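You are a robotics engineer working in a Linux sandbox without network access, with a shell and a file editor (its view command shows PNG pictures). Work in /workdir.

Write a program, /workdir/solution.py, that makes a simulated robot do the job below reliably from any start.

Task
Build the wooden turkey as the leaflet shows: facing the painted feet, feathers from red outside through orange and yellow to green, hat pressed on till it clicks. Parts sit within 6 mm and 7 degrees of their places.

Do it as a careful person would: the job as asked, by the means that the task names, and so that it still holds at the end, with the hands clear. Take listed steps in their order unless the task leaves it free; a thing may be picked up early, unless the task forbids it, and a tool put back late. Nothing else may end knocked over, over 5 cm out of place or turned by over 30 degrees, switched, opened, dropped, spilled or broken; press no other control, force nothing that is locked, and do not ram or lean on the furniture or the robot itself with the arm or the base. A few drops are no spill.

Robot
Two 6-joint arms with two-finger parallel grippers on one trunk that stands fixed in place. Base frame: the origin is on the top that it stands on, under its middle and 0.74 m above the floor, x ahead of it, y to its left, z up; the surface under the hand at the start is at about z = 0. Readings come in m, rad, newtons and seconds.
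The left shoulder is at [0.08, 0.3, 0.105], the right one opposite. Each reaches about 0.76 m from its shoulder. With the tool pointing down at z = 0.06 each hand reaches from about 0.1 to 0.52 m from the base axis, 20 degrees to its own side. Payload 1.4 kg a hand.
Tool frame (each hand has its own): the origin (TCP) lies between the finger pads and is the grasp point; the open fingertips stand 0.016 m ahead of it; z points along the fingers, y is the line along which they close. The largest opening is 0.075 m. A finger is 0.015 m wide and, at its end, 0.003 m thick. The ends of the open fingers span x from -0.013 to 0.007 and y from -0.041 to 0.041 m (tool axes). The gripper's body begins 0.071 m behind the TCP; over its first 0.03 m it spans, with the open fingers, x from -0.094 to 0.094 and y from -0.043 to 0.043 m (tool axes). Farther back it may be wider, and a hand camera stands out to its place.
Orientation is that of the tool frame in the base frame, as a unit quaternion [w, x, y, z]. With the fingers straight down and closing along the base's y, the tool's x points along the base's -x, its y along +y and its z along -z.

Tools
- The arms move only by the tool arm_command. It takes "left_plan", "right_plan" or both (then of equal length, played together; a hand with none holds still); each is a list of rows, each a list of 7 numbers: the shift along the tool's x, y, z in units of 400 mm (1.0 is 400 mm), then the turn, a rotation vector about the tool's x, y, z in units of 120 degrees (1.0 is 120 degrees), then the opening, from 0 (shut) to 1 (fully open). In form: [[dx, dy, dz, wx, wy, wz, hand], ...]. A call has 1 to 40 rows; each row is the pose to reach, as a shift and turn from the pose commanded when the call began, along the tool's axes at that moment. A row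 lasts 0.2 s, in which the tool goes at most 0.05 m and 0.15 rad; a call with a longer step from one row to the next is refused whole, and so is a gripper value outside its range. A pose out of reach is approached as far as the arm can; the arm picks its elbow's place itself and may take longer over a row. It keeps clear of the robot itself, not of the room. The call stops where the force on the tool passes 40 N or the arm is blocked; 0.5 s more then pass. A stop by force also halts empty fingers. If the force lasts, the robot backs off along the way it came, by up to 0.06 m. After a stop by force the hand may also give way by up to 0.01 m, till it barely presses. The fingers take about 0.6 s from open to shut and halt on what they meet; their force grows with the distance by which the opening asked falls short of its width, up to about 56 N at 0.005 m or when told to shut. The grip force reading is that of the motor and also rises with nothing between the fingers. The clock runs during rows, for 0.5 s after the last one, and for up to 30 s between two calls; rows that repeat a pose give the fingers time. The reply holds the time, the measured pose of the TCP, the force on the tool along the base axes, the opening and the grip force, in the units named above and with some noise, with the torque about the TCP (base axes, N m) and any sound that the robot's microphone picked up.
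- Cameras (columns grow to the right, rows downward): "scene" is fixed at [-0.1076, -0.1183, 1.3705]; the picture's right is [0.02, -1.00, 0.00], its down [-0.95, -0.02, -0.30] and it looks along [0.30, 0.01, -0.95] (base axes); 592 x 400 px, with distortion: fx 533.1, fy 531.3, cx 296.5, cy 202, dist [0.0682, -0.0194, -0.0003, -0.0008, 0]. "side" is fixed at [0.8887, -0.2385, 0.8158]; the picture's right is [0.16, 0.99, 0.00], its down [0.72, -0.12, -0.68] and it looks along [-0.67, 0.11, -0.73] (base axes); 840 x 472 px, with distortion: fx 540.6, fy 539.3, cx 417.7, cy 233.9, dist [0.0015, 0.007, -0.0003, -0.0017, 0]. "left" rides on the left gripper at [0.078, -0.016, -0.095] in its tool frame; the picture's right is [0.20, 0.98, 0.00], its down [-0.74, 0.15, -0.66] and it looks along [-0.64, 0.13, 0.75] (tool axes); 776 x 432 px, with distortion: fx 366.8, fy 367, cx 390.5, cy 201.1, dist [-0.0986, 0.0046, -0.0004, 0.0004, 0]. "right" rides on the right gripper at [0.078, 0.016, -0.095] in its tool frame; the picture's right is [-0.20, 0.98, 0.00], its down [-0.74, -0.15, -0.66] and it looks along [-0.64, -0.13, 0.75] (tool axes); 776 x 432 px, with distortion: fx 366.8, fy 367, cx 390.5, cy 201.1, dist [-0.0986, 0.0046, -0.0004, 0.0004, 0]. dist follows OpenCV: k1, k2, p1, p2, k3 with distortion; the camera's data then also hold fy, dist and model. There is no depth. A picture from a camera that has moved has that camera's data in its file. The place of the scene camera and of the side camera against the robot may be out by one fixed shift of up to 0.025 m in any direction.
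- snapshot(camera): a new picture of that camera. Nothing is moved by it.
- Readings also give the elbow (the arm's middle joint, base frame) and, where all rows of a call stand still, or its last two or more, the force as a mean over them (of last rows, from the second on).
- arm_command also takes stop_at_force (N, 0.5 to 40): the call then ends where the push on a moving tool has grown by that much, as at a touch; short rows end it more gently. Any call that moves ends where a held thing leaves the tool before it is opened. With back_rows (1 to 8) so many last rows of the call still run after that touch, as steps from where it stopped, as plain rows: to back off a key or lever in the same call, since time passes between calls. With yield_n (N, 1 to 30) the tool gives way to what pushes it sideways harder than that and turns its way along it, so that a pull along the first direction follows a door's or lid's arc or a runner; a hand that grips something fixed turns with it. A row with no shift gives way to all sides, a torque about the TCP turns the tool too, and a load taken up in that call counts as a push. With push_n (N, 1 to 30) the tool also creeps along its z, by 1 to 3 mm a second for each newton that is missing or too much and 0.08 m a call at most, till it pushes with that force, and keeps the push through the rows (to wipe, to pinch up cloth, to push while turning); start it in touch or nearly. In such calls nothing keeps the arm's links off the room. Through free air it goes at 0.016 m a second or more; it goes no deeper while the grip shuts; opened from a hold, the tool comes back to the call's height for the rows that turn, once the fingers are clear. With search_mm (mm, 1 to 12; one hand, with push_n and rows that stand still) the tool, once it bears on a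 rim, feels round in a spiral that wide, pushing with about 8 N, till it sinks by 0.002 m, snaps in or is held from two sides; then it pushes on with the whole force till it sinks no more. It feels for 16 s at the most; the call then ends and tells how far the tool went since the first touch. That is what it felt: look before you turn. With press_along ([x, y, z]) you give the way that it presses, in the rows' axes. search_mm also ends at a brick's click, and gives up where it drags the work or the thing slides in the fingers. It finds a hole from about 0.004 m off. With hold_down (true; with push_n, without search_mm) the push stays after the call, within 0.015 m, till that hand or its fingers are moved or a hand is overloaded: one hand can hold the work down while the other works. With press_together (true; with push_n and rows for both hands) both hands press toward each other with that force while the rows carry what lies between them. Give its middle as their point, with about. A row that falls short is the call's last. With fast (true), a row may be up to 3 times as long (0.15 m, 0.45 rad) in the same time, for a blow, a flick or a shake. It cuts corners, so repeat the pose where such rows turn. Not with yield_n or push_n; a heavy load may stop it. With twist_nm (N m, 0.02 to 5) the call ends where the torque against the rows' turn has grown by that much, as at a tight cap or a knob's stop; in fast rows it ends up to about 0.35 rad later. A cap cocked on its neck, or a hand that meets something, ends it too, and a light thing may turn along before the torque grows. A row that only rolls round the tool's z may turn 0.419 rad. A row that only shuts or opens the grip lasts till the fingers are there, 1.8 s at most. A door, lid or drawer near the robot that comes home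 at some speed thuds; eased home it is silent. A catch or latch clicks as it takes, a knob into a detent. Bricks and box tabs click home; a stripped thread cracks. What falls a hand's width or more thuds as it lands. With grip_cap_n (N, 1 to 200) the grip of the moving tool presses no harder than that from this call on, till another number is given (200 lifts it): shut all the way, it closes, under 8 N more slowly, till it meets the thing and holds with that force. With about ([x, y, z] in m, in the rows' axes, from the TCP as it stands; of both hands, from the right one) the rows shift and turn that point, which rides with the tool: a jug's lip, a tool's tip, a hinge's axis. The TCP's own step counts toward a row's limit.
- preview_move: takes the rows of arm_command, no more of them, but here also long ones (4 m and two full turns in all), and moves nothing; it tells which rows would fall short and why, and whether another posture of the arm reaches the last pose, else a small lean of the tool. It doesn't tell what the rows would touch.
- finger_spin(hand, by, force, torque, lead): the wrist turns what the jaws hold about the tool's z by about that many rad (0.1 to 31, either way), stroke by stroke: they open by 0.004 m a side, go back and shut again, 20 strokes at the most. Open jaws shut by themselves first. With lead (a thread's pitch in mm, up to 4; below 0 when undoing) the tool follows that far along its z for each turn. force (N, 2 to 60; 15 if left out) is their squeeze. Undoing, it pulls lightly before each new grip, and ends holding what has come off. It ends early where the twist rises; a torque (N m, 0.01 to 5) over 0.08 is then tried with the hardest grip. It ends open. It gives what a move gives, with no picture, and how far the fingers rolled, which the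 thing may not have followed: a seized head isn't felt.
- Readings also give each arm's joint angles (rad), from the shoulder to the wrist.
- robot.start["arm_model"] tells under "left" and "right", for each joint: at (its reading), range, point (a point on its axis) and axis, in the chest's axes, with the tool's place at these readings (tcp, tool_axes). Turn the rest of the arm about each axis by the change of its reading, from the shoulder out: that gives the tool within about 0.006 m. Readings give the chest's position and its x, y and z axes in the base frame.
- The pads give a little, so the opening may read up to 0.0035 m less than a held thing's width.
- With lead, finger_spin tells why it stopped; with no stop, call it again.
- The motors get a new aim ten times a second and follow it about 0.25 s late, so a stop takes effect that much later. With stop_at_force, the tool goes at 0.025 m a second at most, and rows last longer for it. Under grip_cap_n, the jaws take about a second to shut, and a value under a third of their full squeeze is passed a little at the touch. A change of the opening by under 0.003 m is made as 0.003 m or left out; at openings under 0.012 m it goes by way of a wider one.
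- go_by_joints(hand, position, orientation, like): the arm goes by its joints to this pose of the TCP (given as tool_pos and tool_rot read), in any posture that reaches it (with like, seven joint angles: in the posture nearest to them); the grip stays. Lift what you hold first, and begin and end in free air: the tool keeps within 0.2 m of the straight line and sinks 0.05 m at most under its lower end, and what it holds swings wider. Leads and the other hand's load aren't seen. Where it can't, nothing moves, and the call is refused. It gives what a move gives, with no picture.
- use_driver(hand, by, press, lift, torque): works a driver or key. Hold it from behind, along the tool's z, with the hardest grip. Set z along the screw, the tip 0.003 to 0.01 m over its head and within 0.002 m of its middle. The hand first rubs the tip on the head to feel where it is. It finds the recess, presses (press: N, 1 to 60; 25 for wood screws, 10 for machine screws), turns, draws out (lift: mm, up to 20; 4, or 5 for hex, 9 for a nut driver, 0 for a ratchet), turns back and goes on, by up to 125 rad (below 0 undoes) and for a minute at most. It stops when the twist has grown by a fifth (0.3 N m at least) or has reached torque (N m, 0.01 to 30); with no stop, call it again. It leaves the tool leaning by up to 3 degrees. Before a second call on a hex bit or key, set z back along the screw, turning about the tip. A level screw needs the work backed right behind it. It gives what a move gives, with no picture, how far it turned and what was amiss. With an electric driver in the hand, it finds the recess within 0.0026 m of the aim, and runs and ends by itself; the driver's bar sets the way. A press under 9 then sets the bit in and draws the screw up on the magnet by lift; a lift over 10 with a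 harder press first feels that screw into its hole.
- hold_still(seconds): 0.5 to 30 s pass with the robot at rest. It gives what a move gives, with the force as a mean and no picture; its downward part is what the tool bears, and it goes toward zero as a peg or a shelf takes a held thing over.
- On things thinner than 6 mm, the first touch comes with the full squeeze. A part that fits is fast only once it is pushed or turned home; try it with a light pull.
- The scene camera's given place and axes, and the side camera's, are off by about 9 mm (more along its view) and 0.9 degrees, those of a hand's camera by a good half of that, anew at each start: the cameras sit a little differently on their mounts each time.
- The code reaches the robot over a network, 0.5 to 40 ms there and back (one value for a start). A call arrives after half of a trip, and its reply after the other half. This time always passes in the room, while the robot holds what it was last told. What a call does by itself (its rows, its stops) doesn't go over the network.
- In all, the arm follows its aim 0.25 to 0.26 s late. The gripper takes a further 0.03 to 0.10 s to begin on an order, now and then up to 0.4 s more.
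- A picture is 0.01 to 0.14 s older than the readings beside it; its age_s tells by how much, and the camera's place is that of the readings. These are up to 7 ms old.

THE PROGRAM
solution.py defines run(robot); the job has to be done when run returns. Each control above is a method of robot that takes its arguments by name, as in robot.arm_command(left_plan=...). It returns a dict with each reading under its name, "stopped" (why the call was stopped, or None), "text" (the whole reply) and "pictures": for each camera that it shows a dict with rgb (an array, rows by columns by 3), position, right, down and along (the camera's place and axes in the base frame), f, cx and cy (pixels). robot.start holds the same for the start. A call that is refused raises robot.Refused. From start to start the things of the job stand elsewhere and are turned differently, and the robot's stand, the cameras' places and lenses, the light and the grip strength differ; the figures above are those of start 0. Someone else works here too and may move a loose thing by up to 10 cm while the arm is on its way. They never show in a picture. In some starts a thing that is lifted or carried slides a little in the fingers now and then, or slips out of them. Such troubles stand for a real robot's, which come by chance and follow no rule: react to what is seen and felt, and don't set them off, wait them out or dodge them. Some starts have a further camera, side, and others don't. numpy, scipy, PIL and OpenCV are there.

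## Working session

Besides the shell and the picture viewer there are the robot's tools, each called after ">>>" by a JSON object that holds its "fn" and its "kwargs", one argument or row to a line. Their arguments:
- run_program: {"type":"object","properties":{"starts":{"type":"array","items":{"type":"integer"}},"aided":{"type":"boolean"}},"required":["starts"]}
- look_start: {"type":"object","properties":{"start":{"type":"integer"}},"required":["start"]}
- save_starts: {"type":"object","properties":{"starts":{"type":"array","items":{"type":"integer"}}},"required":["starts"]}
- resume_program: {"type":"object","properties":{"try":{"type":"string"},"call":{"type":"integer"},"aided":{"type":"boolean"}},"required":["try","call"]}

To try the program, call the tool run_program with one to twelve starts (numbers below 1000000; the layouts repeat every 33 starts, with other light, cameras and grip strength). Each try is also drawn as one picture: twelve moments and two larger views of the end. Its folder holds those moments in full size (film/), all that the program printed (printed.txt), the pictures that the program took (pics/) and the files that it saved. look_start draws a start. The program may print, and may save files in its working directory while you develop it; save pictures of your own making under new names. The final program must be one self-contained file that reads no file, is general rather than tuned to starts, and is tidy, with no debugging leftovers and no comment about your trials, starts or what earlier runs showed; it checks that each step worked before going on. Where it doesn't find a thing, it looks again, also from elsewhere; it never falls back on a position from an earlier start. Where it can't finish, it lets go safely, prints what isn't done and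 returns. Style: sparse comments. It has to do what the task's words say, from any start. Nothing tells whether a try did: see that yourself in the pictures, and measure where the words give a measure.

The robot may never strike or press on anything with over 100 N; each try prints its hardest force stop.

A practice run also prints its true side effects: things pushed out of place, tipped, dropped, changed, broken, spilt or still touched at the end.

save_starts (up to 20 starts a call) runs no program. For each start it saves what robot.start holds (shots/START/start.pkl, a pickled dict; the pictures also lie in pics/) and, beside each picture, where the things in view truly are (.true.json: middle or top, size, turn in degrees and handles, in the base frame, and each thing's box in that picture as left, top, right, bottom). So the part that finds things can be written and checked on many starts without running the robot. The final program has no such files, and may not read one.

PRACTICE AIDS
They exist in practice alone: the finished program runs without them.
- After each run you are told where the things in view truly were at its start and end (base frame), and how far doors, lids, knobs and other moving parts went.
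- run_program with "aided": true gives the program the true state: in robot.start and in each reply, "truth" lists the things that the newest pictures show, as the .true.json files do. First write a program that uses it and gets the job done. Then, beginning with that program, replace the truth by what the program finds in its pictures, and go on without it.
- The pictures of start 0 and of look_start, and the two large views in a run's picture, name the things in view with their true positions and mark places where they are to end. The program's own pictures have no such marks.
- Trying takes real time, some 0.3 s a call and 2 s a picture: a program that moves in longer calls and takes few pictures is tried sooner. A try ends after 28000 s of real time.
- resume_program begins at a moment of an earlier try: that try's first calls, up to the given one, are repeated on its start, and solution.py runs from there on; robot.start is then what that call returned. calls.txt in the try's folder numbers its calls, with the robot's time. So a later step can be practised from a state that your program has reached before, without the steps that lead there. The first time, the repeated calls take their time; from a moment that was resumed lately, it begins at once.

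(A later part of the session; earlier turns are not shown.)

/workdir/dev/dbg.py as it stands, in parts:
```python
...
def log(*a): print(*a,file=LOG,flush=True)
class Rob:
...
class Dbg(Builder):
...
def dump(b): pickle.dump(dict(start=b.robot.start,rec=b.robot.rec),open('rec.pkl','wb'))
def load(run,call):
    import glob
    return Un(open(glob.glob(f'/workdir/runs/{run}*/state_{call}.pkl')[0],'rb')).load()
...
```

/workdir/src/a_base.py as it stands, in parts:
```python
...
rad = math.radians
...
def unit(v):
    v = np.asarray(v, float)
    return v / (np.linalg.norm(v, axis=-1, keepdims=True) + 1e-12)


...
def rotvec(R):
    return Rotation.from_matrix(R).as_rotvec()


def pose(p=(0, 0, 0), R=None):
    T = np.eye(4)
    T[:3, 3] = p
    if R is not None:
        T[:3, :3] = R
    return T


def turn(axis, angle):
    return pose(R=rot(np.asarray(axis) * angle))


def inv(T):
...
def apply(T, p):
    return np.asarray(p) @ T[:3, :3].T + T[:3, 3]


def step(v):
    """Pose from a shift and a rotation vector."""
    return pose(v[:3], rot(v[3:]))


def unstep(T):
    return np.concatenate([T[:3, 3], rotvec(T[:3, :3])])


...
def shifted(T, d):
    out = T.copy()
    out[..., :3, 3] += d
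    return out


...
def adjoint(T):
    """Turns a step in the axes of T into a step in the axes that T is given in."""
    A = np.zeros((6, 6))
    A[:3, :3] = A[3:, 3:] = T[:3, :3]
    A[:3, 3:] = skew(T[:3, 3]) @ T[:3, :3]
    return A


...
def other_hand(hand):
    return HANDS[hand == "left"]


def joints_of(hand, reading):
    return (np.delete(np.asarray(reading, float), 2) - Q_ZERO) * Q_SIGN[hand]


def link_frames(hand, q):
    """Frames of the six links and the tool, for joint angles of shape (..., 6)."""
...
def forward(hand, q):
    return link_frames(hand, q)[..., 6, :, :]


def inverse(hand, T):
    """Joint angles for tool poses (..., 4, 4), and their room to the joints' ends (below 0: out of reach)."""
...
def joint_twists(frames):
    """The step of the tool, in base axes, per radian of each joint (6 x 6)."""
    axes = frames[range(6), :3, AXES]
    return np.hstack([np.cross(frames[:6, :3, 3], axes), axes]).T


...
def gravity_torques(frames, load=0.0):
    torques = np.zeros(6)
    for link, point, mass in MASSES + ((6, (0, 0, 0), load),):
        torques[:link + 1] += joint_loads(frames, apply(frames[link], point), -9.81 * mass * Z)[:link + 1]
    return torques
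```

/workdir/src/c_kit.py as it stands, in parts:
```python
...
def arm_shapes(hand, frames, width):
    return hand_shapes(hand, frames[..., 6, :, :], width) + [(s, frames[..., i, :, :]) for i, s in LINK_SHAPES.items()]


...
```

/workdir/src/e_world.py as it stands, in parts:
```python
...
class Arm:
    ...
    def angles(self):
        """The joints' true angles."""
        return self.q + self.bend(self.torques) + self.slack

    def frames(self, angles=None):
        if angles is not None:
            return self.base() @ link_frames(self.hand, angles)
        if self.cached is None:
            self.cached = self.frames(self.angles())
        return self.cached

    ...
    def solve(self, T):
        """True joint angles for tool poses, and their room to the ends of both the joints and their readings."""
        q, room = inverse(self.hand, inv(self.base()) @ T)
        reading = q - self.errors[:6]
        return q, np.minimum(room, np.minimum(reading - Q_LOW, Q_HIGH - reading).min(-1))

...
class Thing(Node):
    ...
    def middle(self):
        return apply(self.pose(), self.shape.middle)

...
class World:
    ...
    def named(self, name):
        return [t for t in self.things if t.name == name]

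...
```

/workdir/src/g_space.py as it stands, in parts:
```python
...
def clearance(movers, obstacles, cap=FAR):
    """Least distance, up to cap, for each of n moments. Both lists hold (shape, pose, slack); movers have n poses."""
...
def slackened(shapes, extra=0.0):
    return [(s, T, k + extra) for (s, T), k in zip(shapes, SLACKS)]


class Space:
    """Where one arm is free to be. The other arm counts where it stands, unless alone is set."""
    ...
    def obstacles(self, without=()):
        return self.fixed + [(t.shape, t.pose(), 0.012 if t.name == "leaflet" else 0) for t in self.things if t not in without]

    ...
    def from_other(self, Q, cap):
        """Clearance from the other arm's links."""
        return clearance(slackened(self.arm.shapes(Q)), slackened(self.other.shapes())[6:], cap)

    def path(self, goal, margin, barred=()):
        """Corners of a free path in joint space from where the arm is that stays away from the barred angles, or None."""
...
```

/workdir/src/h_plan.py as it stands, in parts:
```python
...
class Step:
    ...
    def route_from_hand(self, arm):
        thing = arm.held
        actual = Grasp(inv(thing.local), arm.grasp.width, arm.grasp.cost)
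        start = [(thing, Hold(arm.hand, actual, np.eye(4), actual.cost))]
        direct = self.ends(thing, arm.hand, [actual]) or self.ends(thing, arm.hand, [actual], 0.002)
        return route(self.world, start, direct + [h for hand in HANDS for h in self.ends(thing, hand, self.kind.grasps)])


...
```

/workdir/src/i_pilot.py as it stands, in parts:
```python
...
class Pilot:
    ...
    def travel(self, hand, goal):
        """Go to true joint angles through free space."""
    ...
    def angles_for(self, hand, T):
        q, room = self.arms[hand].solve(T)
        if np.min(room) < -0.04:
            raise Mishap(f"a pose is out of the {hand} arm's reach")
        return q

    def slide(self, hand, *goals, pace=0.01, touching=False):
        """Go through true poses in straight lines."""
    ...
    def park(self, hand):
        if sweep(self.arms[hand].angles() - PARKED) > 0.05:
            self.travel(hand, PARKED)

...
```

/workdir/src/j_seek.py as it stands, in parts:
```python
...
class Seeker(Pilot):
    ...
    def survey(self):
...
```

```bash
cd /workdir; cat > dev/j1.py <<'E'
import sys,glob,os; os.chdir('/tmp'); sys.path.insert(0,'/workdir/dev')
from dbg import *
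for run in sys.argv[1:]:
  d=glob.glob(f'/workdir/runs/{run}*')[0]
  for c in sorted(int(f.split('_')[-1][:-4]) for f in glob.glob(d+'/state_*[0-9].pkl')):
    b=load(run,c); q=b.world.named('quiver')[0]
    fs=[t for t in b.world.things if t.parent is q]
    print(c,'quiver',q.middle()*1000,np.degrees(rotvec(q.pose()[:3,:3])),' '.join(f'{t.name[0]}{(t.local[:3,3]*1000).round().astype(int)}{np.degrees(t.local[:2,2])}' for t in fs))
E
python3 dev/j1.py 028_start1 | sed -n '7,16p'; python3 dev/j1.py 028_start0 | sed -n '8,14p'
```

```text
370 quiver [293.8  83.4  10.8] [  0.    0.2 -75.7] g[-54 -45  21][-0.2  2.2] r[27 46 21][0.  2.3] o[ 54 -44  21][0.  1.9] y[81 46 22][-0.   2.1] r[  0 -44  21][-0.2  2.2] o[-81  46  21][0.1 4.5] y[-27  46  21][0.  2.2]
419 quiver [293.9  82.9  10.8] [ -0.    0.2 -75.7] g[-54 -45  21][-0.2  2.2] r[27 46 21][-0.   2.3] o[ 54 -44  21][0. 2.] y[81 46 22][-0.   2.1] r[  0 -44  21][-0.2  2.2] o[-81  46  21][0.  4.5] y[-27  46  21][-0.   2.2]
462 quiver [293.4  83.4  10.8] [  0.    0.2 -75.7] g[-54 -45  21][-0.1  2.3] r[27 46 21][-0.1  2.3] o[ 54 -44  21][-0.  2.] y[81 46 22][-0.1  2.1] o[-82  46  21][0.1 4.5] y[-27  46  21][-0.2  2.1]
465 quiver [293.4  83.4  10.8] [  0.    0.2 -75.7] g[-54 -45  21][-0.1  2.3] r[27 46 21][-0.1  2.3] o[ 54 -44  21][-0.  2.] y[81 46 22][-0.1  2.1] o[-82  46  21][0.1 4.5] y[-27  46  21][-0.2  2.1]
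468 quiver [293.4  83.3  10.8] [  0.    0.2 -75.7] g[-54 -45  21][-0.1  2.3] r[27 46 21][-0.1  2.3] o[ 54 -44  21][-0.  2.] y[81 46 22][-0.1  2.1] o[-82  46  21][0.1 4.5] y[-27  46  21][-0.2  2.1]
550 quiver [293.4  81.4  10.8] [  0.    0.2 -75.8] g[-54 -45  21][-0.1  2.3] r[27 46 21][-0.1  2.3] o[ 54 -44  21][-0.1  2. ] y[81 46 21][-0.1  2.1] o[-82  46  21][0.1 4.5] y[-27  46  21][-0.2  2.1]
596 quiver [294.5  81.4  10.9] [ -0.    0.2 -76. ] g[-54 -45  21][-0.1  2.2] o[ 54 -44  21][-0.1  2. ] y[81 46 21][-0.1  2.1] o[-81  46  21][0.3 4.1] y[-27  46  21][-0.2  2.1]
652 quiver [294.5  81.   10.9] [  0.    0.2 -75.9] g[-54 -45  21][-0.1  2.2] y[81 46 22][-0.7  3.7] o[-82  46  21][0.3 4.1] y[-27  46  21][-0.2  2.1]
698 quiver [303.7  78.3  11.2] [  0.1   0.2 -80. ] g[-54 -45  21][-0.3  2.2] y[81 46 21][-0.6  1.9] y[-27  45  27][ 5.  -0.6]
757 quiver [308.8  82.1  11.2] [  0.1   0.2 -78.5] g[-55 -44  21][-3.1  4.8] y[81 46 22][1.7 4.6]
374 quiver [283.6 168.7  10.9] [ 0.1 -0.2 64. ] g[54 46 21][-4.4  1.3] r[-27 -45  21][ 0.3 -2.2] o[ 81 -45  21][ 0.3 -2.1] y[ 27 -46  21][ 0.3 -2.1] r[ 0 45 21][ 0.3 -2. ] o[-54  45  21][ 0.1 -2. ] y[-81 -46  21][ 0.1 -2.2]
464 quiver [284.6 168.6  10.8] [ 0.  -0.1 64. ] g[54 45 21][-4.5  1.2] r[-27 -45  21][ 0.1 -2.3] o[ 82 -46  21][ 0.1 -2.2] y[ 27 -46  21][ 0.1 -2.3] o[-54  45  21][ 0.1 -2.2] y[-81 -46  21][ 0.  -2.3]
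502 quiver [285.2 168.1  10.8] [ 0.  -0.1 63.9] g[54 45 21][-4.5  1.2] o[ 81 -46  21][ 0.1 -2.2] y[ 27 -46  21][ 0.1 -2.3] o[-54  45  21][ 0.1 -2.2] y[-81 -46  21][ 0.  -2.3]
544 quiver [285.2 168.   10.8] [ 0.  -0.1 63.9] g[54 45 21][-4.5  1.1] o[ 81 -46  21][ 0.1 -2.3] y[ 27 -46  21][ 0.1 -2.3] y[-81 -46  21][ 0.  -2.3]
584 quiver [284.4 167.9  10.9] [ 0.  -0.1 63.9] g[54 45 21][-4.6  1.1] y[ 27 -46  21][ 0.1 -2.3] y[-81 -46  21][ 0.  -2.3]
626 quiver [284.6 168.   10.8] [ 0.  -0.1 63.9] g[54 45 21][-4.6  1.2] y[ 27 -46  21][ 0.1 -2.3]
670 quiver [284.8 166.7  10.8] [ 0.  -0.1 63.8] g[54 45 21][-4.6  1.2]
```

```bash
cd /workdir; cat > dev/j2.py <<'E'
import sys,glob,os,pickle; sys.path.insert(0,'/workdir/src')
from a_base import *
np.set_printoptions(precision=1,suppress=True,linewidth=250)
run,hand,a,b=sys.argv[1:5]
rec=pickle.load(open(glob.glob(f'/workdir/runs/{run}*/rec.pkl')[0],'rb'))['rec']
T0=None
for n,name,kw,out in rec:
    if int(a)<=n<=int(b) and name not in('preview_move','snapshot') and isinstance(out,dict):
        T=pose(out[hand+'_tool_pos'],Rotation.from_quat(np.roll(out[hand+'_tool_rot'],-1)).as_matrix())
        if T0 is None: T0=T
        print(n,name,len(kw.get(hand+'_plan',[])),'d',(T[:3,3]-T0[:3,3])*1000,'r',np.degrees(rotvec(T[:3,:3]@T0[:3,:3].T)),'F',out[hand+'_wrist_force'],'M',out[hand+'_torque'],'w',out[hand+'_gripper_width']); T0=T
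E
python3 dev/j2.py 028_start1 right 660 672; python3 dev/j2.py 028_start1 left 704 716;  python3 dev/j2.py 028_start1 left 604 613; python3 dev/j2.py 028_start1 right 558 567
```

```text
661 arm_command 7 d [0. 0. 0.] r [0. 0. 0.] F [-0.8, -0.1, 0.5] M [-0.02, -0.01, 0.0] w 0.0488
664 arm_command 6 d [ 16.2   5.7 -10.7] r [ 0.6  0.2 -0.2] F [-0.9, -4.1, -1.3] M [-0.01, 0.01, -0.03] w 0.0488
666 arm_command 3 d [0.4 0.7 0.5] r [-0.   0.1  0.3] F [-2.0, -5.6, -0.6] M [0.01, -0.1, -0.21] w 0.0318
668 arm_command 7 d [-1.1  1.1 16.1] r [-1.4  2.   0.6] F [-1.3, -4.7, -6.7] M [0.32, -0.09, -0.01] w 0.0318
671 arm_command 30 d [ 174.2 -442.9   84.1] r [28.8  2.8  5.8] F [2.4, -0.3, 0.5] M [-0.01, 0.04, -0.01] w 0.0316
705 arm_command 6 d [0. 0. 0.] r [0. 0. 0.] F [-2.4, 0.3, -1.0] M [0.04, 0.0, 0.01] w 0.036
708 arm_command 6 d [  5.9 -15.8 -13.3] r [ 1.   0.7 -0.1] F [-0.3, 0.1, 0.3] M [0.02, 0.01, 0.04] w 0.036
710 arm_command 3 d [-0.1 -0.2 -0.1] r [-0.1  0.  -0.1] F [-2.4, 2.2, 0.6] M [0.03, -0.14, -0.05] w 0.005
712 arm_command 7 d [ 2.8  3.4 23.1] r [1.8 0.9 0.3] F [-2.5, 1.0, -6.7] M [0.07, -0.25, 0.01] w 0.005
715 arm_command 21 d [  76.  -225.5  173.9] r [-28.7 -15.2  13.2] F [-4.6, 6.5, 6.7] M [-0.25, 0.38, -0.17] w 0.005
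605 arm_command 6 d [0. 0. 0.] r [0. 0. 0.] F [1.5, -0.6, 0.8] M [0.01, 0.04, 0.02] w 0.036
608 arm_command 5 d [  1.4  -7.4 -17.8] r [-0.3 -0.7  0. ] F [-0.7, -0.2, 0.5] M [-0.02, 0.05, 0.0] w 0.036
610 arm_command 3 d [-0.4  0.1 -1.2] r [-0.1  0.1 -0. ] F [-0.7, -0.2, 4.7] M [0.03, 0.06, 0.02] w 0.005
612 arm_command 10 d [ 3.5  3.8 34.9] r [ 0.1  0.1 -0.3] F [-0.1, 1.1, -1.9] M [0.01, -0.04, 0.01] w 0.005
559 arm_command 7 d [0. 0. 0.] r [0. 0. 0.] F [-1.3, 0.0, 0.7] M [-0.03, 0.0, -0.05] w 0.049
562 arm_command 6 d [ 10.1   1.8 -16.8] r [-0.3  0.3 -1.5] F [-0.4, -0.8, 0.5] M [-0.06, 0.02, 0.02] w 0.049
564 arm_command 3 d [0.1 0.  0. ] r [0.1 0.  0. ] F [-1.3, -0.5, 3.2] M [-0.09, 0.11, 0.04] w 0.0318
566 arm_command 8 d [ 1.4 -0.6 33.3] r [-0.3 -0.1  0.4] F [-1.7, -2.3, -1.1] M [0.05, -0.04, -0.03] w 0.0318
```

```bash
cd /workdir; cat src/f_find.py; W=200 dev/L 028_start0 | grep -v fingers | grep -n "" | sed -n '/step 12 green call 670/,/step 12 green call 688/p'
```

```text
from e_world import *

# ---------------------------------------------------------------- finding things anywhere

AREA = ((-0.1, 0.85), (-0.9, 0.9))


class Finder:
    """Looks in one view for things whose place is not known."""

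    def __init__(self, world, view):
        self.world, self.view = world, view
        self.camera = world.cameras[view.name]

    def hidden(self, paint):
        """Mask of the pixels that show the robot, or known things of this paint."""
        view = self.view
        grid = np.stack(np.meshgrid(np.arange(1, view.width, 4), np.arange(1, view.height, 4)), -1)
        seen = cast(view.ray(grid.reshape(-1, 2)), self.world.scene(view.name))[1].reshape(grid.shape[:2])
        robot = np.isin(seen, [PAINTS.index("grey"), PAINTS.index("black")]).astype(np.uint8)
        mask = (seen == paint) | (cv2.dilate(robot, np.ones((3, 3), np.uint8)) > 0)
        return np.kron(mask, np.ones((4, 4), bool))[:view.height, :view.width]

    def on_tops(self, kind):
        """Poses at rest on the table where the picture has a patch of the kind's colour and shape."""
        view, C = self.view, self.camera.pose()
        cell = max(0.002, kind.shape.radius / 28)
        evidence = np.where(self.hidden(kind.paint), 0, view.layer(kind.paint) - 0.3).astype(np.float32)
        out = []
        for rest in kind.rests:
            level = apply(rest, kind.shape.middle)[2]
            origin = np.array([AREA[0][0], AREA[1][0]])
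            xy = np.stack(np.meshgrid(np.arange(*AREA[0], cell), np.arange(*AREA[1], cell)), -1).astype(np.float32)
            P = apply(inv(C), np.dstack([xy, np.full(xy.shape[:2], level)]))
            px = view.pixel(P).astype(np.float32)
            top = cv2.remap(evidence, px, None, cv2.INTER_LINEAR) * (P[..., 2] > 0.05) * (np.abs(P[..., :2]).max(-1) < 1.3 * P[..., 2])
            soft = cv2.GaussianBlur(np.maximum(top, 0), (0, 0), 0.3 * kind.shape.radius / cell)
            size = int(kind.shape.radius / cell)
            peaks = np.argwhere((soft == cv2.dilate(soft, np.ones((size, size), np.uint8))) & (soft > 0.03))
            pad = 3 * size
            top = np.pad(top.astype(np.float32), pad)
            for row, col in peaks[np.argsort(-soft[tuple(peaks.T)])[:5]]:
                spot = origin + np.array([col, row]) * cell
                for yaw in np.arange(0, 2 * math.pi / self.symmetry(kind, rest), rad(12)):
                    T = pose([*spot, 0], rot(Z * yaw)) @ rest
                    if kind is KINDS["leaflet"] and T[:2, 1] @ unit(spot) < 0.3:
                        continue
                    stamp = self.stamp(kind.shape, T, level, spot, cell, 2 * size)
                    scores = cv2.matchTemplate(top[row:row + 2 * pad + 1, col:col + 2 * pad + 1], stamp, cv2.TM_CCORR)
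                    _, score, _, where = cv2.minMaxLoc(scores)
                    out.append((score, shifted(T, [*((np.array(where) - size) * cell), 0]), None))
        return out

    @staticmethod
    def symmetry(kind, rest):
        return len(kind.turns) if rest[2, 2] > 0.99 else 1

    def stamp(self, shape, T, level, spot, cell, half):
        """The shape's shadow from the camera on a level plane: weights that reward it filled and its surround empty."""
        eye, mask = self.camera.pose()[:3, 3], np.zeros((2 * half + 1,) * 2, np.uint8)
        for solid in shape.solids:
            if solid.paint == shape.solids[0].paint:
                P = apply(T, solid.corners) - eye
                flat = (eye + P * ((level - eye[2]) / np.minimum(P[:, 2:], -0.01)))[:, :2]
                cv2.fillConvexPoly(mask, cv2.convexHull(np.rint(((flat - spot) / cell + half) * 8).astype(np.int32)), 1, shift=3)
        ring = cv2.dilate(mask, np.ones((7, 7), np.uint8)) - mask
        return (mask / max(mask.sum(), 1) - 0.7 * ring / max(ring.sum(), 1)).astype(np.float32)

    def in_holders(self, thing):
        """Poses in the holders' free sockets, by how well the picture's colour fits there."""
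        out, C = [], inv(self.camera.pose())
        scene = self.world.scene(self.view.name)
        for holder in self.world.known():
            for name, socket in SOCKETS.get(holder.name, ()):
                for T in (holder.pose() @ t @ socket for t in holder.kind.turns):
                    if name != ("feather" if thing.name in FEATHERS else thing.name) or self.taken(thing, T, holder):
                        continue
                    P = apply(C @ T, (thing.shape.probes[thing.shape.probes[:, 2] > 0.005] - thing.shape.middle) * 0.8 + thing.shape.middle)
                    px = self.view.pixel(P)
                    shown = (P[:, 2] > 0.03) & self.view.inside(px)
                    shown[shown] = cast(P[shown] / P[shown, 2:], scene)[0] > P[shown, 2]
                    if shown.mean() > 0.4:
                        out.append((self.view.read(self.view.layer(thing.kind.paint), px[shown]).mean() - 0.1, T, holder))
        return out

    def taken(self, thing, T, holder=None):
        """Would the thing at T cut into another one?"""
        points = apply(T, np.vstack([thing.shape.middle, (thing.shape.corners + thing.shape.middle) / 2]))
        return any(t.shape.distance(apply(inv(t.pose()), points)).min() < -0.001 for t in self.world.known() if t is not holder)

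    def guesses(self, thing):
        """The likeliest poses, each with a score and the holder that it stands in."""
        out = []
        for score, T, holder in sorted(self.in_holders(thing) + self.on_tops(thing.kind), key=lambda g: -g[0]):
            if score < 0.15 or len(out) == 5:
                break
            if not self.taken(thing, T, holder) and not any(d < 0.02 and a < 0.45 for d, a in (gap(T, g[1]) for g in out)):
                out.append((score, T, holder))
        return out

    def find(self, thing, least=0.65):
        """Search the view for a thing. Where it is not found, what was believed of it stays."""
        world, best = self.world, None
        before, saved = thing.pose(), (thing.found, thing.parent, thing.local, world.belief.P.copy())

        def put(T, holder, mm, degrees):
            if holder:
                thing.reset(holder, inv(holder.pose()) @ T, thing.play())
            else:
                T = min((T @ t for t in thing.kind.turns), key=lambda U: gap(U, before)[1])
                thing.reset(None, T, thing.level_spread(T, mm, degrees))

        thing.found = False
        guesses = self.guesses(thing)
        thing.found = True
        for score, T, holder in guesses:
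            put(T, holder, 4 + 40 * thing.shape.radius, 7)
            fit = world.fit(self.view, thing)
            merit = (fit.support + fit.painted + score) / 2 + (0.1 if holder else 0)
            if fit.good(least) and fit.painted > least - 0.15 and (best is None or merit > best[0]):
                best = merit, fit, T, holder
        if best is None:
            thing.found, thing.parent, thing.local, world.belief.P = saved
            return False
        put(*best[2:], 60, 20)
        world.take_in(self.camera, thing, best[1], spread(0.3, 0.3))
        thing.misses = 0
        thing.forget_looks()
        return True

    def find_missing(self):
        absent = set()
        for thing in self.world.things:
            if not thing.found and thing.name not in absent and not self.find(thing):
                absent.add(thing.name)
383:=== step 12 green call 670 t=724.9 real 854
384: > confirm call 670 []
385: > confirm call 670 []
386: > confirm call 670 []
387: > pick call 670 green [264.8 231.5  76. ] right at [ 0.  0. 98.] z[ 7.  0. -7.] w6 open36 cost0.3 [   0.9    0.1    2.5 2085.1]
388:  look 675 right  [2 seen]
389:  look 678 right  [2 seen]
390:  look 687 right green+(91/91,128,s1,x1) [2 seen]
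391: > seat call 687 green right at [ 0.6  0.  98.5] z[ 7. -0. -7.] w6 open36 cost0.5
392:!!! MISHAP call 687 no free way for the right arm
393: > recover call 687 []
394:  look 688 right quiver?(0/0,35,s1,x0)(92/92,12,s4,x4)(100/100,11,s11,x1) green+(92/92,127,s1,x0) [1 seen]
395:=== step 12 green call 688 t=744.9 real 893
```

```bash
cd /workdir; cat > dev/j3.py <<'E'
import sys,glob,os; os.chdir('/tmp'); sys.path.insert(0,'/workdir/dev')
from dbg import *
b=load('028_start0',688); w=b.world; arm=w.arms['right']; st=b.steps[12]
print('q',np.degrees(arm.angles()),'left',np.degrees(w.arms['left'].angles()))
sp=Space(w,'right'); Q=arm.angles()[None]
print('at',sp.at(Q)*1000,'other',sp.from_other(Q,0.1)*1000,sp.edges)
fr=arm.frames(Q); shapes=slackened(arm_shapes('right',fr,arm.width))
names=['slab','pole','foot','e0','e1','back']+[f'o{i}' for i in range(11)]+[t.name for t in sp.things]
for n,o in zip(names,sp.obstacles()):
    c=[clearance([s],[o],0.05)[0]*1000 for s in shapes]
    if min(c)<30: print(n,np.array(c))
plan=st.route_from_hand(arm); goal=b.angles_for('right',st.pose()@pose([0,0,HOVER+st.kind.depth])@plan.last.turn@inv(arm.held.local))
print('goal',np.degrees(goal),sp.at(goal[None])*1000,sp.from_other(goal[None],0.1)*1000)
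for m in (0.022,0.012):
    t=time.time(); p=sp.path(goal,m); print(m,None if p is None else np.degrees(p),time.time()-t)
    t=time.time(); p=sp.path(PARKED,m); print(m,None if p is None else np.degrees(p),time.time()-t)
E
python3 dev/j3.py
```

```text
q [74.4 33.9 67.1 31.2  8.7  6.6] left [  0.8 -43.5 105.7  68.9   0.5   0.3]
at [-5.] other [-14.9] (np.float64(-0.9), np.float64(0.46))
o0 [50.  50.  44.3 42.1 15.3  8.   8.7 50.  50.  50.  38.2]
o2 [50.  50.  50.  50.  27.  11.2  6.7 50.  50.  50.  10.6]
o4 [50.  50.  50.  50.  50.  36.7 11.7 50.  50.  50.  -5. ]
o6 [ 50.   50.   50.   50.   50.   50.   28.4  50.   50.   50.  -16.9]
o7 [50.  50.  50.  50.  50.  50.  50.  50.  50.  50.  19.5]
o10 [50.  50.  50.  50.  50.  50.  50.  50.  50.  50.  20.2]
goal [ 43.9 -12.8  92.3  69.4  33.3  41.4] [10.8] [100.]
0.022 None 2.144422769546509
0.022 None 2.5602400302886963
0.012 None 2.2944388389587402
0.012 None 2.595189094543457
```

```bash
cd /workdir; W=190 dev/L 028_start1 | grep -v fingers | sed -n '93,167p;270,308p'
```

```text
 > seat call 197 wing right at [17.8 -0.2 19.9] z[10.  0. -3.] w6 open36 cost1.4
  look 200 right wing+(93/90,105,s1,x1) green?(60/60,14,s0,x0)(60/60,14,s0,x0)(60/60,14,s1,x1) [7 seen]
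    tip call 200 [-0.4  1.5 14.7] rot [ 0.5  0.  -0.2] sd [0.7 0.2 0.2] F [-2.4, -1.2, -1.2]
    tip call 202 [-0.  -0.5  4.5] rot [-0.7  0.1  0.2] sd [0.7 0.6 0.5] F [0.6, 0.3, 1.6]
  look 203 right wing+(88/80,105,s1,x1) [7 seen]
    tip call 203 [ 0.7 -0.1  4.1] rot [-0.8  0.4  1. ] sd [0.7 0.3 0.2] F [0.6, 0.3, 1.6]
    tip call 205 [ 5.   0.1 -0.4] rot [-0.3 -0.6  0.6] sd [0.8 0.6 0.5] F [1.1, 2.4, 3.0]
    tip call 209 [2.5 0.3 1.7] rot [-0.1  0.3  0.5] sd [1.8 3.1 2.2] F [1.8, 1.7, 1.7]
    tip call 211 [1.4 0.4 1.6] rot [0.1 0.2 0.4] sd [1.8 3.1 2.3] F [1.8, 1.5, 1.3]
  look 212 right body+(58/57,84,s3,x14)(60/57,84,s3,x14)(56/56,86,s8,x4) wing+(88/86,105,s1,x0) [7 seen]
    tip call 212 [1.4 0.  0.2] rot [ 0.2 -0.4  1.1] sd [0.8 0.3 0.2] F [1.8, 1.5, 1.3]
    tip call 214 [ 0.6 -0.6 -0.3] rot [0.2 0.  0.3] sd [0.8 0.5 0.4] F [1.6, 1.4, 0.5]
  look 215 right body?(55/55,82,s2,x0)(55/55,83,s1,x12)(58/58,81,s8,x1) wing+(91/88,100,s1,x0) [6 seen]
    tip call 215 [ 1.7 -0.1  1.3] rot [ 0.2 -0.3  0.5] sd [0.8 0.3 0.2] F [1.6, 1.4, 0.5]
    tip call 217 [ 0.4 -1.3  0.4] rot [0.  0.1 0.1] sd [0.8 0.4 0.3] F [1.9, 1.9, 0.4]
  look 218 right body?(29/29,84,s1,x4)(29/29,84,s1,x4)(61/56,84,s8,x4) wing+(89/86,97,s1,x0) [6 seen]
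    tip call 218 [ 0.1 -1.3 -0.4] rot [0.1 0.3 0.1] sd [0.7 0.3 0.2] F [1.9, 1.9, 0.4]
    tip call 220 [-0.1  0.2 -0.2] rot [ 0.1  0.1 -0.2] sd [0.8 0.5 0.3] F [2.1, 1.6, 0.6]
  look 221 right body-(17/16,82,s1,x5)(16/16,83,s1,x5)(58/51,83,s7,x5) wing+(88/86,101,s1,x0) [6 seen]
!!! MISHAP call 221 the wing or its place has shifted
 > recover call 221 [('body', 1, True)]
  look 224 right body?(41/38,29,s1,x2)(45/41,29,s1,x2)(39/36,33,s5,x0) wing+(95/95,105,s1,x0) green?(59/59,16,s0,x0)(59/59,16,s0,x0)(57/57,16,s1,x0) [6 seen]
 > overview call 224 
  look 227 scene  [14 seen]
  look 228 side wing+(95/95,22,s1,x1) [16 seen]
 > confirm call 228 []
=== step 3 wing call 228 t=276.8 real 322
 > seat call 228 wing right at [17.5 -0.2 19.5] z[10.  0. -2.] w6 open36 cost1.3
  look 231 right wing+(93/92,105,s1,x0) [8 seen]
    tip call 231 [ 3.2  0.4 15.4] rot [-0.5 -0.3  0.5] sd [0.7 0.2 0.1] F [-1.7, -0.5, -2.0]
    tip call 233 [ 1.5 -0.3  1.1] rot [0.1 0.1 0. ] sd [0.7 0.6 0.5] F [1.2, 1.3, 0.3]
  look 234 right body+(61/61,84,s1,x9)(61/61,84,s1,x9)(60/58,84,s8,x1) wing+(87/82,105,s1,x0) [7 seen]
    tip call 234 [ 2.  -0.2  0.7] rot [ 0.2 -0.   0.2] sd [0.5 0.2 0.1] F [1.2, 1.3, 0.3]
    tip call 236 [ 0.7 -0.9  1. ] rot [0.1 0.1 0. ] sd [0.5 0.3 0.2] F [2.3, 1.0, 0.6]
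  look 237 right body+(32/32,81,s1,x2)(31/31,81,s1,x2)(66/59,83,s7,x2) wing+(90/86,105,s1,x0) [7 seen]
    tip call 237 [1.4 0.2 2.4] rot [ 0.2  0.5 -0.6] sd [0.7 0.3 0.2] F [2.3, 1.0, 0.6]
    tip call 239 [ 0.1 -0.4  3.4] rot [-0.1  0.1 -0. ] sd [0.8 0.6 0.4] F [2.1, 1.0, 1.1]
  look 240 right wing+(91/84,105,s1,x0) [7 seen]
    tip call 240 [ 0.2 -0.8  3.1] rot [-0.3  0.4  0.2] sd [0.6 0.2 0.1] F [2.1, 1.0, 1.1]
    tip call 242 [ 2.   0.3 -0.4] rot [-0.1 -0.9  0.3] sd [0.7 0.5 0.4] F [1.1, 2.7, 1.7]
    tip call 246 [0.1 0.3 1.2] rot [0.2 0.1 0.1] sd [1.8 3.  2.2] F [2.6, 2.0, 0.3]
  look 247 right wing+(88/87,105,s1,x0) [7 seen]
    tip call 247 [-0.5  0.2  0.8] rot [ 0.2 -0.4  0. ] sd [0.6 0.2 0.1] F [2.6, 2.0, 0.3]
    tip call 249 [ 0.1 -0.  -1. ] rot [-0.4 -0.3 -0.2] sd [0.6 0.5 0.3] F [1.2, 2.2, 2.7]
    tip call 251 [-0.6 -0.3 -3.3] rot [-0.4 -0.3 -0.2] sd [0.6 0.5 0.4] F [-2.0, 1.7, 6.5]
 > helper_view call 253 
    tip call 255 [0.4 1.1 2.1] rot [0.1 0.1 0.1] sd [1.8 3.1 2.2] F [2.1, 1.5, 1.0]
  look 256 right wing+(89/84,105,s1,x0) [7 seen]
    tip call 256 [0.6 1.4 2.5] rot [0.1 0.  0.1] sd [0.6 0.2 0.1] F [2.1, 1.5, 1.0]
    tip call 258 [2.3 2.2 0.2] rot [ 0.  -0.9  0.3] sd [0.7 0.4 0.4] F [0.2, 3.5, 2.2]
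    tip call 262 [ 0.4 -0.8  1.4] rot [0.1 0.1 0.1] sd [1.8 3.1 2.2] F [2.3, 1.5, 1.5]
  look 263 right wing+(88/83,105,s1,x0) [7 seen]
    tip call 263 [ 0.7 -1.2  0.4] rot [ 0.1 -0.3  0.6] sd [0.7 0.3 0.1] F [2.3, 1.5, 1.5]
    tip call 265 [ 1.1 -0.8 -1.5] rot [-0.3 -0.4  0.1] sd [0.8 0.6 0.4] F [1.2, 2.2, 0.9]
    tip call 267 [ 3.  -1.4 -2.3] rot [-0.4 -0.9  0.1] sd [0.8 0.6 0.4] F [-1.1, 1.4, 3.8]
    tip call 271 [1.8 0.3 1.4] rot [0.  0.1 0.1] sd [1.8 3.1 2.2] F [2.1, 1.9, -0.2]
  look 272 right wing+(88/84,105,s1,x0) [7 seen]
    tip call 272 [2.9 1.  2.4] rot [0.1 0.7 0.2] sd [0.7 0.2 0.2] F [2.1, 1.9, -0.2]
    tip call 274 [ 1.6 -0.1  1.8] rot [-0.2  0.1  0.2] sd [0.8 0.4 0.3] F [1.6, 2.2, 0.3]
  look 275 right wing+(87/80,105,s1,x0) [7 seen]
    tip call 275 [ 1.7 -0.   1.8] rot [-0.3  0.2  0.3] sd [0.6 0.2 0.1] F [1.6, 2.2, 0.3]
    tip call 277 [ 0.8 -0.2 -1.5] rot [-0.  -0.2 -0.1] sd [0.7 0.4 0.3] F [3.3, 0.8, 2.4]
    tip call 279 [ 0.9 -0.5 -2.2] rot [-0.2 -0.5 -0.2] sd [0.7 0.5 0.4] F [0.3, 2.7, 5.5]
    tip call 283 [-1.4  1.1  1.5] rot [ 0.  -0.2 -0.1] sd [1.8 3.  2.2] F [1.7, 1.8, 0.9]
  look 284 right wing+(86/83,105,s1,x0) [7 seen]
    tip call 284 [-1.8  1.5  1.6] rot [-0.2 -0.3 -0. ] sd [0.7 0.2 0.2] F [1.7, 1.8, 0.9]
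    tip call 286 [-3.1 -0.6  1.7] rot [-0.   0.  -0.1] sd [0.7 0.4 0.4] F [2.2, 1.4, 0.4]
  look 287 right wing+(86/81,105,s1,x0) [7 seen]
    tip call 287 [-2.4  0.2  2.9] rot [ 0.  -0.1  0. ] sd [0.6 0.2 0.1] F [2.2, 1.4, 0.4]
    tip call 289 [ 0.6  0.7 -3.8] rot [ 0.3 -0.   0.1] sd [0.7 0.5 0.4] F [1.6, 1.9, 2.3]
    tip call 291 [-0.4  0.5 -7.2] rot [-0.1 -0.   0.1] sd [0.7 0.6 0.5] F [2.7, 0.7, 0.8]
  look 295 right wing+(83/83,36,s1,x0) [7 seen]
    tip call 295 [ -0.3  -0.4 -19.5] rot [-0.2  0.1  0. ] sd [0.3 0.2 0.1] F [-0.3, -0.5, 1.2]
 > let_go call 295 
  look 300 right wing+(60/48,96,s3,x2)(59/50,96,s3,x1)(59/50,95,s5,x1) [10 seen]
 > seat call 489 red left at [ 0.5 -0.  82. ] z[  0.   0. -10.] w6 open36 cost0.1
  look 492 left red+(94/94,128,s1,x0) [8 seen]
    tip call 492 [-1.9 -0.4 14.6] rot [-0.2  0.5  0.2] sd [0.3 0.2 0.5] F [-2.0, 1.8, 1.6]
    tip call 494 [7.2 1.  5.9] rot [ 0.4 -0.9 -0.3] sd [0.9 0.8 0.6] F [-1.8, 0.9, 0.6]
    tip call 496 [ 0.1 -0.4  2.9] rot [ 0.1 -0.1  0. ] sd [1.  0.8 0.6] F [-1.8, 1.2, -0.5]
  look 497 left red+(97/97,128,s1,x0) [8 seen]
    tip call 497 [-0.3  1.3  3.5] rot [ 0.2 -0.1  0.1] sd [0.3 0.1 0.4] F [-1.8, 1.2, -0.5]
    tip call 499 [-1.6 -1.   2.5] rot [-0.2  0.3  0.2] sd [0.5 0.4 0.5] F [-1.9, 1.6, 0.3]
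  look 500 left red+(94/94,127,s1,x0) [8 seen]
    tip call 500 [-1.4 -2.5  2.2] rot [-0.5  0.2  0. ] sd [0.3 0.1 0.4] F [-1.9, 1.6, 0.3]
    tip call 502 [-3.6 -1.7  1. ] rot [-0.3  0.4  0. ] sd [0.5 0.4 0.4] F [-2.1, 2.3, 0.1]
    tip call 504 [-0.1  0.2  1.7] rot [ 0.1  0.  -0.2] sd [0.6 0.5 0.4] F [-1.0, 1.4, 0.3]
  look 505 left red+(95/95,126,s1,x0) [8 seen]
    tip call 505 [-0.1  0.3  1.7] rot [ 0.1  0.1 -0.3] sd [0.2 0.1 0.4] F [-1.0, 1.4, 0.3]
    tip call 507 [ 1.1 -2.2  0.1] rot [-0.1 -0.   0. ] sd [0.4 0.4 0.4] F [-3.6, 4.5, -0.3]
    tip call 511 [-2.6 -1.5  3. ] rot [0.  0.5 0.4] sd [2.2 3.3 2.2] F [-1.8, 2.5, 0.2]
    tip call 513 [-1.4 -2.2  2.6] rot [-0.2  0.3  0.2] sd [2.2 3.3 2.2] F [-1.5, 1.6, -0.6]
    tip call 515 [ 1.7 -1.5  2. ] rot [-0.1 -0.2  0. ] sd [2.3 3.3 2.2] F [-2.7, 1.4, -0.8]
  look 516 left red+(95/95,126,s1,x0) [8 seen]
    tip call 516 [1.3 1.3 3.1] rot [ 0.2 -0.2  0.2] sd [0.4 0.2 0.5] F [-2.7, 1.4, -0.8]
    tip call 518 [2.5 0.3 0.8] rot [ 0.1 -0.3 -0. ] sd [0.6 0.5 0.5] F [-2.7, 4.4, 2.0]
 > helper_view call 520 
    tip call 524 [-1.1  0.3  1.5] rot [-0.2  0.1  0. ] sd [2.3 3.2 2.3] F [-1.7, 2.2, 0.0]
  look 525 left red+(96/96,126,s1,x0) [8 seen]
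  look 526 right red+(97/96,112,s0,x2) [11 seen]
    tip call 526 [-1.1 -2.   0.9] rot [-0.3  0.  -0.2] sd [0.3 0.2 0.3] F [-1.7, 2.2, 0.0]
    tip call 528 [ 2.3 -1.4  2.3] rot [-0.2 -0.3 -0.3] sd [0.5 0.4 0.4] F [-2.6, 2.7, -0.3]
    tip call 530 [-2.4 -2.5  0.6] rot [-0.4  0.3 -0.1] sd [0.6 0.5 0.4] F [0.1, 0.9, -1.0]
    tip call 532 [-0.7 -1.6  2.2] rot [-0.2  0.2 -0.1] sd [0.7 0.6 0.4] F [-2.0, 2.4, 0.0]
    tip call 534 [ 1.9 -0.3  2. ] rot [ 0.1 -0.3 -0.1] sd [0.8 0.7 0.4] F [-1.6, 2.6, -1.0]
  look 535 left red+(95/95,126,s1,x0) [8 seen]
  look 536 right red+(99/98,120,s0,x4) [11 seen]
    tip call 536 [1.5 1.7 2.2] rot [-0.4 -0.2 -0.1] sd [0.3 0.2 0.3] F [-1.6, 2.6, -1.0]
    tip call 538 [-0.6  0.9 -3.7] rot [-0.2  0.3 -0. ] sd [0.6 0.6 0.4] F [0.3, 0.8, 1.1]
    tip call 540 [-0.6  0.7 -7.6] rot [-0.2  0.2 -0. ] sd [0.7 0.7 0.4] F [0.2, -0.5, 2.5]
  look 544 left yellow?(80/80,10,s3,x0)(80/80,10,s3,x0)(80/80,10,s105,x0) red+(97/96,106,s1,x0) [8 seen]
  look 545 right red+(95/92,69,s0,x2) [11 seen]
    tip call 545 [  0.5  -0.2 -19.6] rot [ 0.1 -0.1  0.1] sd [0.2 0.1 0.3] F [-0.8, 0.4, -0.6]
 > let_go call 545 
```

```bash
cd /workdir; cat > dev/j4.py <<'E'
import sys,glob,os,pickle; sys.path.insert(0,'/workdir/src')
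from a_base import *
np.set_printoptions(precision=1,suppress=True,linewidth=250)
def quat(out,hand): return pose(out[hand+'_tool_pos'],Rotation.from_quat(np.roll(out[hand+'_tool_rot'],-1)).as_matrix())
def series(run,hand):
    D=pickle.load(open(glob.glob(f'/workdir/runs/{run}*/rec.pkl')[0],'rb')); aim=None; S=[]
    for n,name,kw,out in D['rec']:
        if not isinstance(out,dict): continue
        if name=='go_by_joints' and kw['hand']==hand:
            aim=pose(kw['position'],Rotation.from_quat(np.roll(kw['orientation'],-1)).as_matrix()); C=inverse(hand,aim)[0][None]
        elif name=='arm_command' and hand+'_plan' in kw and aim is not None:
            P=np.array([aim@step(np.array(r[:6])*([0.4]*3+[rad(120)]*3)) for r in kw[hand+'_plan']]); aim=P[-1]; C=inverse(hand,P)[0]
        else: continue
        q=joints_of(hand,out[hand+'_joint angles']); fr=link_frames(hand,q)
        w=0.0004/np.array([0.0001]*3+[0.001]*3); J=w[:,None]*adjoint(inv(fr[6]))@joint_twists(fr)
        q=q+np.linalg.solve(np.eye(6)+J.T@J,J.T@(w*unstep(inv(fr[6])@quat(out,hand))))
        S.append(dict(n=n,name=name,C=C,q=q,g=gravity_torques(link_frames(hand,q)),t=out['t'],w=out[hand+'_gripper_width']))
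    return S
if __name__=='__main__':
    run,hand,a,b=sys.argv[1:5]; S=series(run,hand)
    for p,s in zip(S,S[1:]):
        if int(a)<=s['n']<=int(b): print(s['n'],len(s['C']),'dcmd',((s['C'][-1]-p['C'][-1])*1000).round(),'dq',((s['q']-p['q'])*1000).round(),'e',((s['C'][-1]-s['q'])*1000).round(),'g',s['g'])
E
python3 dev/j4.py 028_start1 left 489 545
```

```text
491 12 dcmd [-245.  343.  -29.  146. -369. 1438.] dq [-245.  347.  -36.  122. -367. 1417.] e [ -4.  10. -12.   6. -11.  12.] g [ 0.   7.7  5.9  1.2 -0.2 -0. ]
494 13 dcmd [-12.  24.   4. -72.  -8. -38.] dq [-12.  14.   3. -50.  -8. -18.] e [ -5.  20. -11. -16. -11.  -8.] g [ 0.   7.9  6.   1.3 -0.1 -0. ]
496 21 dcmd [0. 4. 2. 3. 1. 1.] dq [ 3.  5. 10.  2.  0. -0.] e [ -8.  19. -19. -14. -10.  -7.] g [ 0.   7.9  5.9  1.2 -0.1 -0. ]
499 22 dcmd [-4.  1. -1.  0.  2.  0.] dq [-4.  5. -5.  8.  5.  2.] e [ -7.  16. -15. -22. -14.  -8.] g [ 0.   7.9  5.9  1.2 -0.1 -0. ]
502 20 dcmd [ 2. -1.  1. -4. -4. -3.] dq [ 3. -0.  8. -6. -4. -2.] e [ -8.  15. -22. -20. -14.  -9.] g [ 0.   7.9  5.9  1.2 -0.1 -0. ]
504 24 dcmd [-1. -1. -3. -0. -1. -1.] dq [-3. -0. -6. -3. -5.  4.] e [ -6.  15. -19. -17.  -9. -14.] g [ 0.   7.9  5.9  1.2 -0.1 -0. ]
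507 12 dcmd [ -5.  14.  -1. -15.  14.  -9.] dq [ -5.   3.  -2.  -3.   1. -12.] e [ -6.  26. -19. -29.   3. -11.] g [ 0.   8.   5.9  1.2 -0.1 -0. ]
509 8 dcmd [ 30. -61.  39.  69.  23.  37.] dq [21. -9.  2. 26. 14. 21.] e [  3. -26.  18.  13.  12.   5.] g [ 0.   7.9  5.9  1.2 -0.2 -0. ]
511 20 dcmd [-24.  45. -36. -53. -34. -32.] dq [-17.   2.   2. -14. -16. -21.] e [ -4.  17. -20. -27.  -6.  -5.] g [ 0.   7.9  5.9  1.2 -0.1 -0. ]
513 17 dcmd [ 1.  1. 18. -4.  3.  3.] dq [ 2.  1.  0. -3.  5.  8.] e [ -5.  17.  -3. -27.  -8. -11.] g [ 0.   7.9  5.9  1.2 -0.1 -0. ]
515 22 dcmd [  0.   1. -19.  -2.   0.  -1.] dq [ 4.  1. -2. -8.  2. -5.] e [ -8.  17. -19. -21. -10.  -7.] g [ 0.   7.9  5.9  1.2 -0.1 -0. ]
518 9 dcmd [-11.  17.  17. -15.  -1.   7.] dq [-10.   4.  -0.  -8.  -0.   0.] e [-10.  29.  -2. -28. -11.  -0.] g [ 0.   8.   6.   1.2 -0.1 -0. ]
520 8 dcmd [ 32. -71.  23.  67.  34.  22.] dq [ 18. -19.   8.  19.  10.  18.] e [  4. -23.  13.  20.  12.   4.] g [ 0.   7.8  5.9  1.2 -0.2 -0. ]
524 14 dcmd [-22.  58. -42. -51. -28. -25.] dq [-13.  20.  -8.  -9.  -5. -13.] e [ -6.  15. -21. -22. -10.  -8.] g [ 0.   7.9  5.9  1.2 -0.1 -0. ]
528 22 dcmd [ 4.  2. -8.  6. -1.  0.] dq [ 6.  0. -9.  4.  0.  2.] e [ -8.  17. -20. -20. -12. -10.] g [ 0.   8.   5.9  1.2 -0.1 -0. ]
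530 19 dcmd [-1.  1. 36.  1. -1. -1.] dq [-1.  2.  7.  2.  0. -0.] e [ -7.  16.   9. -20. -13. -11.] g [ 0.   8.   5.9  1.2 -0.2 -0. ]
532 24 dcmd [ -0.  -1. -35.   1.  -1.  -1.] dq [-1. -1. -6.  5. -3.  0.] e [ -6.  16. -20. -25. -11. -12.] g [ 0.   8.   5.9  1.2 -0.1 -0. ]
534 24 dcmd [ 1.  0.  0. -2.  1. -1.] dq [  0.  -3.   5. -14.  -2.  -7.] e [ -5.  20. -25. -13.  -8.  -6.] g [ 0.   7.9  5.9  1.2 -0.1 -0. ]
538 9 dcmd [-15.   7.  46. -25. -17. -13.] dq [-12.  13.   0.  -9. -12.  -7.] e [ -8.  14.  20. -28. -13. -12.] g [ 0.   8.   6.   1.2 -0.1 -0. ]
540 3 dcmd [-3. 10. -2. -9. -2. -3.] dq [ -3.   9.  -0. -10.  -2.  -3.] e [ -7.  15.  19. -27. -13. -12.] g [ 0.   8.1  6.   1.2 -0.1 -0. ]
542 9 dcmd [-13.  29.  -5. -28.  -9. -10.] dq [-12.  25.   3. -37. -14. -14.] e [ -8.  19.  10. -18.  -8.  -7.] g [ 0.   8.3  6.   1.2 -0.1 -0. ]
543 1 dcmd [  8. -19. -10.  18.   8.   7.] dq [ 2. -1.  0.  1.  2.  0.] e [-2.  1. -0. -1. -2. -0.] g [ 0.   8.3  6.   1.2 -0.1 -0. ]
```

```bash
cd /workdir; python3 - <<'E'
import sys; sys.path.insert(0,'/workdir/dev')
from j4 import *
for run,hand,ns in (('028_start1','left',(496,)),('028_start1','right',(233,48)),):
    for s in series(run,hand):
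        if s['n'] in ns: print(hand,s['n'],s['q'].round(3).tolist())
E
```

```text
left 496 [-0.699, 0.257, 1.504, 0.586, 0.348, 0.401]
right 48 [0.093, 0.687, 1.248, 1.347, -0.488, 1.232]
right 233 [0.581, 0.304, 1.53, 1.213, -0.342, -1.356]
```

```bash
cd /workdir; cat > solution.py <<'E'
import sys; sys.path.insert(0,'/workdir/dev')
from dbg import *
def run(robot):
    b=Dbg(Rob(robot)); b.pics=False; b.survey(); rng=np.random.default_rng(0); R=[]
    for hand,q in (('left',[-0.699,0.257,1.504,0.586,0.348,0.401]),('right',[0.581,0.304,1.53,1.213,-0.342,-1.356])):
        arm=b.arms[hand]; b.park(other_hand(hand)); T=shifted(forward(hand,q),0.08*Z); b.travel(hand,b.angles_for(hand,T))
        ax=Z if hand=='left' else unit([0.3,-0.75,0.57])
        for up,pace in ((0.0085,0.003),(0.0085,0.006),(0.0085,0.012),(0.02,0.006),(0.02,0.012),(0.02,0.03)):
            E=[];D=[]
            for i in range(8):
                G=shifted(T,rng.normal(size=3)*0.0007); b.slide(hand,shifted(G,ax*up),G,pace=pace)
                p=np.array([0,0,0.08]); E.append((apply(arm.pose(),p)-apply(G,p))*1000)
                if i%2:
                    G=shifted(G,-ax*0.006); b.slide(hand,G,pace=pace,touching=True); D.append((apply(arm.pose(),p)-apply(G,p))*1000)
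            log(hand,up,pace,'mean',np.mean(E,0),'sd',np.std(E,0),'then rms',np.sqrt(np.mean(np.square(D),0)),'lead',(b.lead[hand]*1000).round().ravel())
    dump(b)
E
```

```text
(no output)
```

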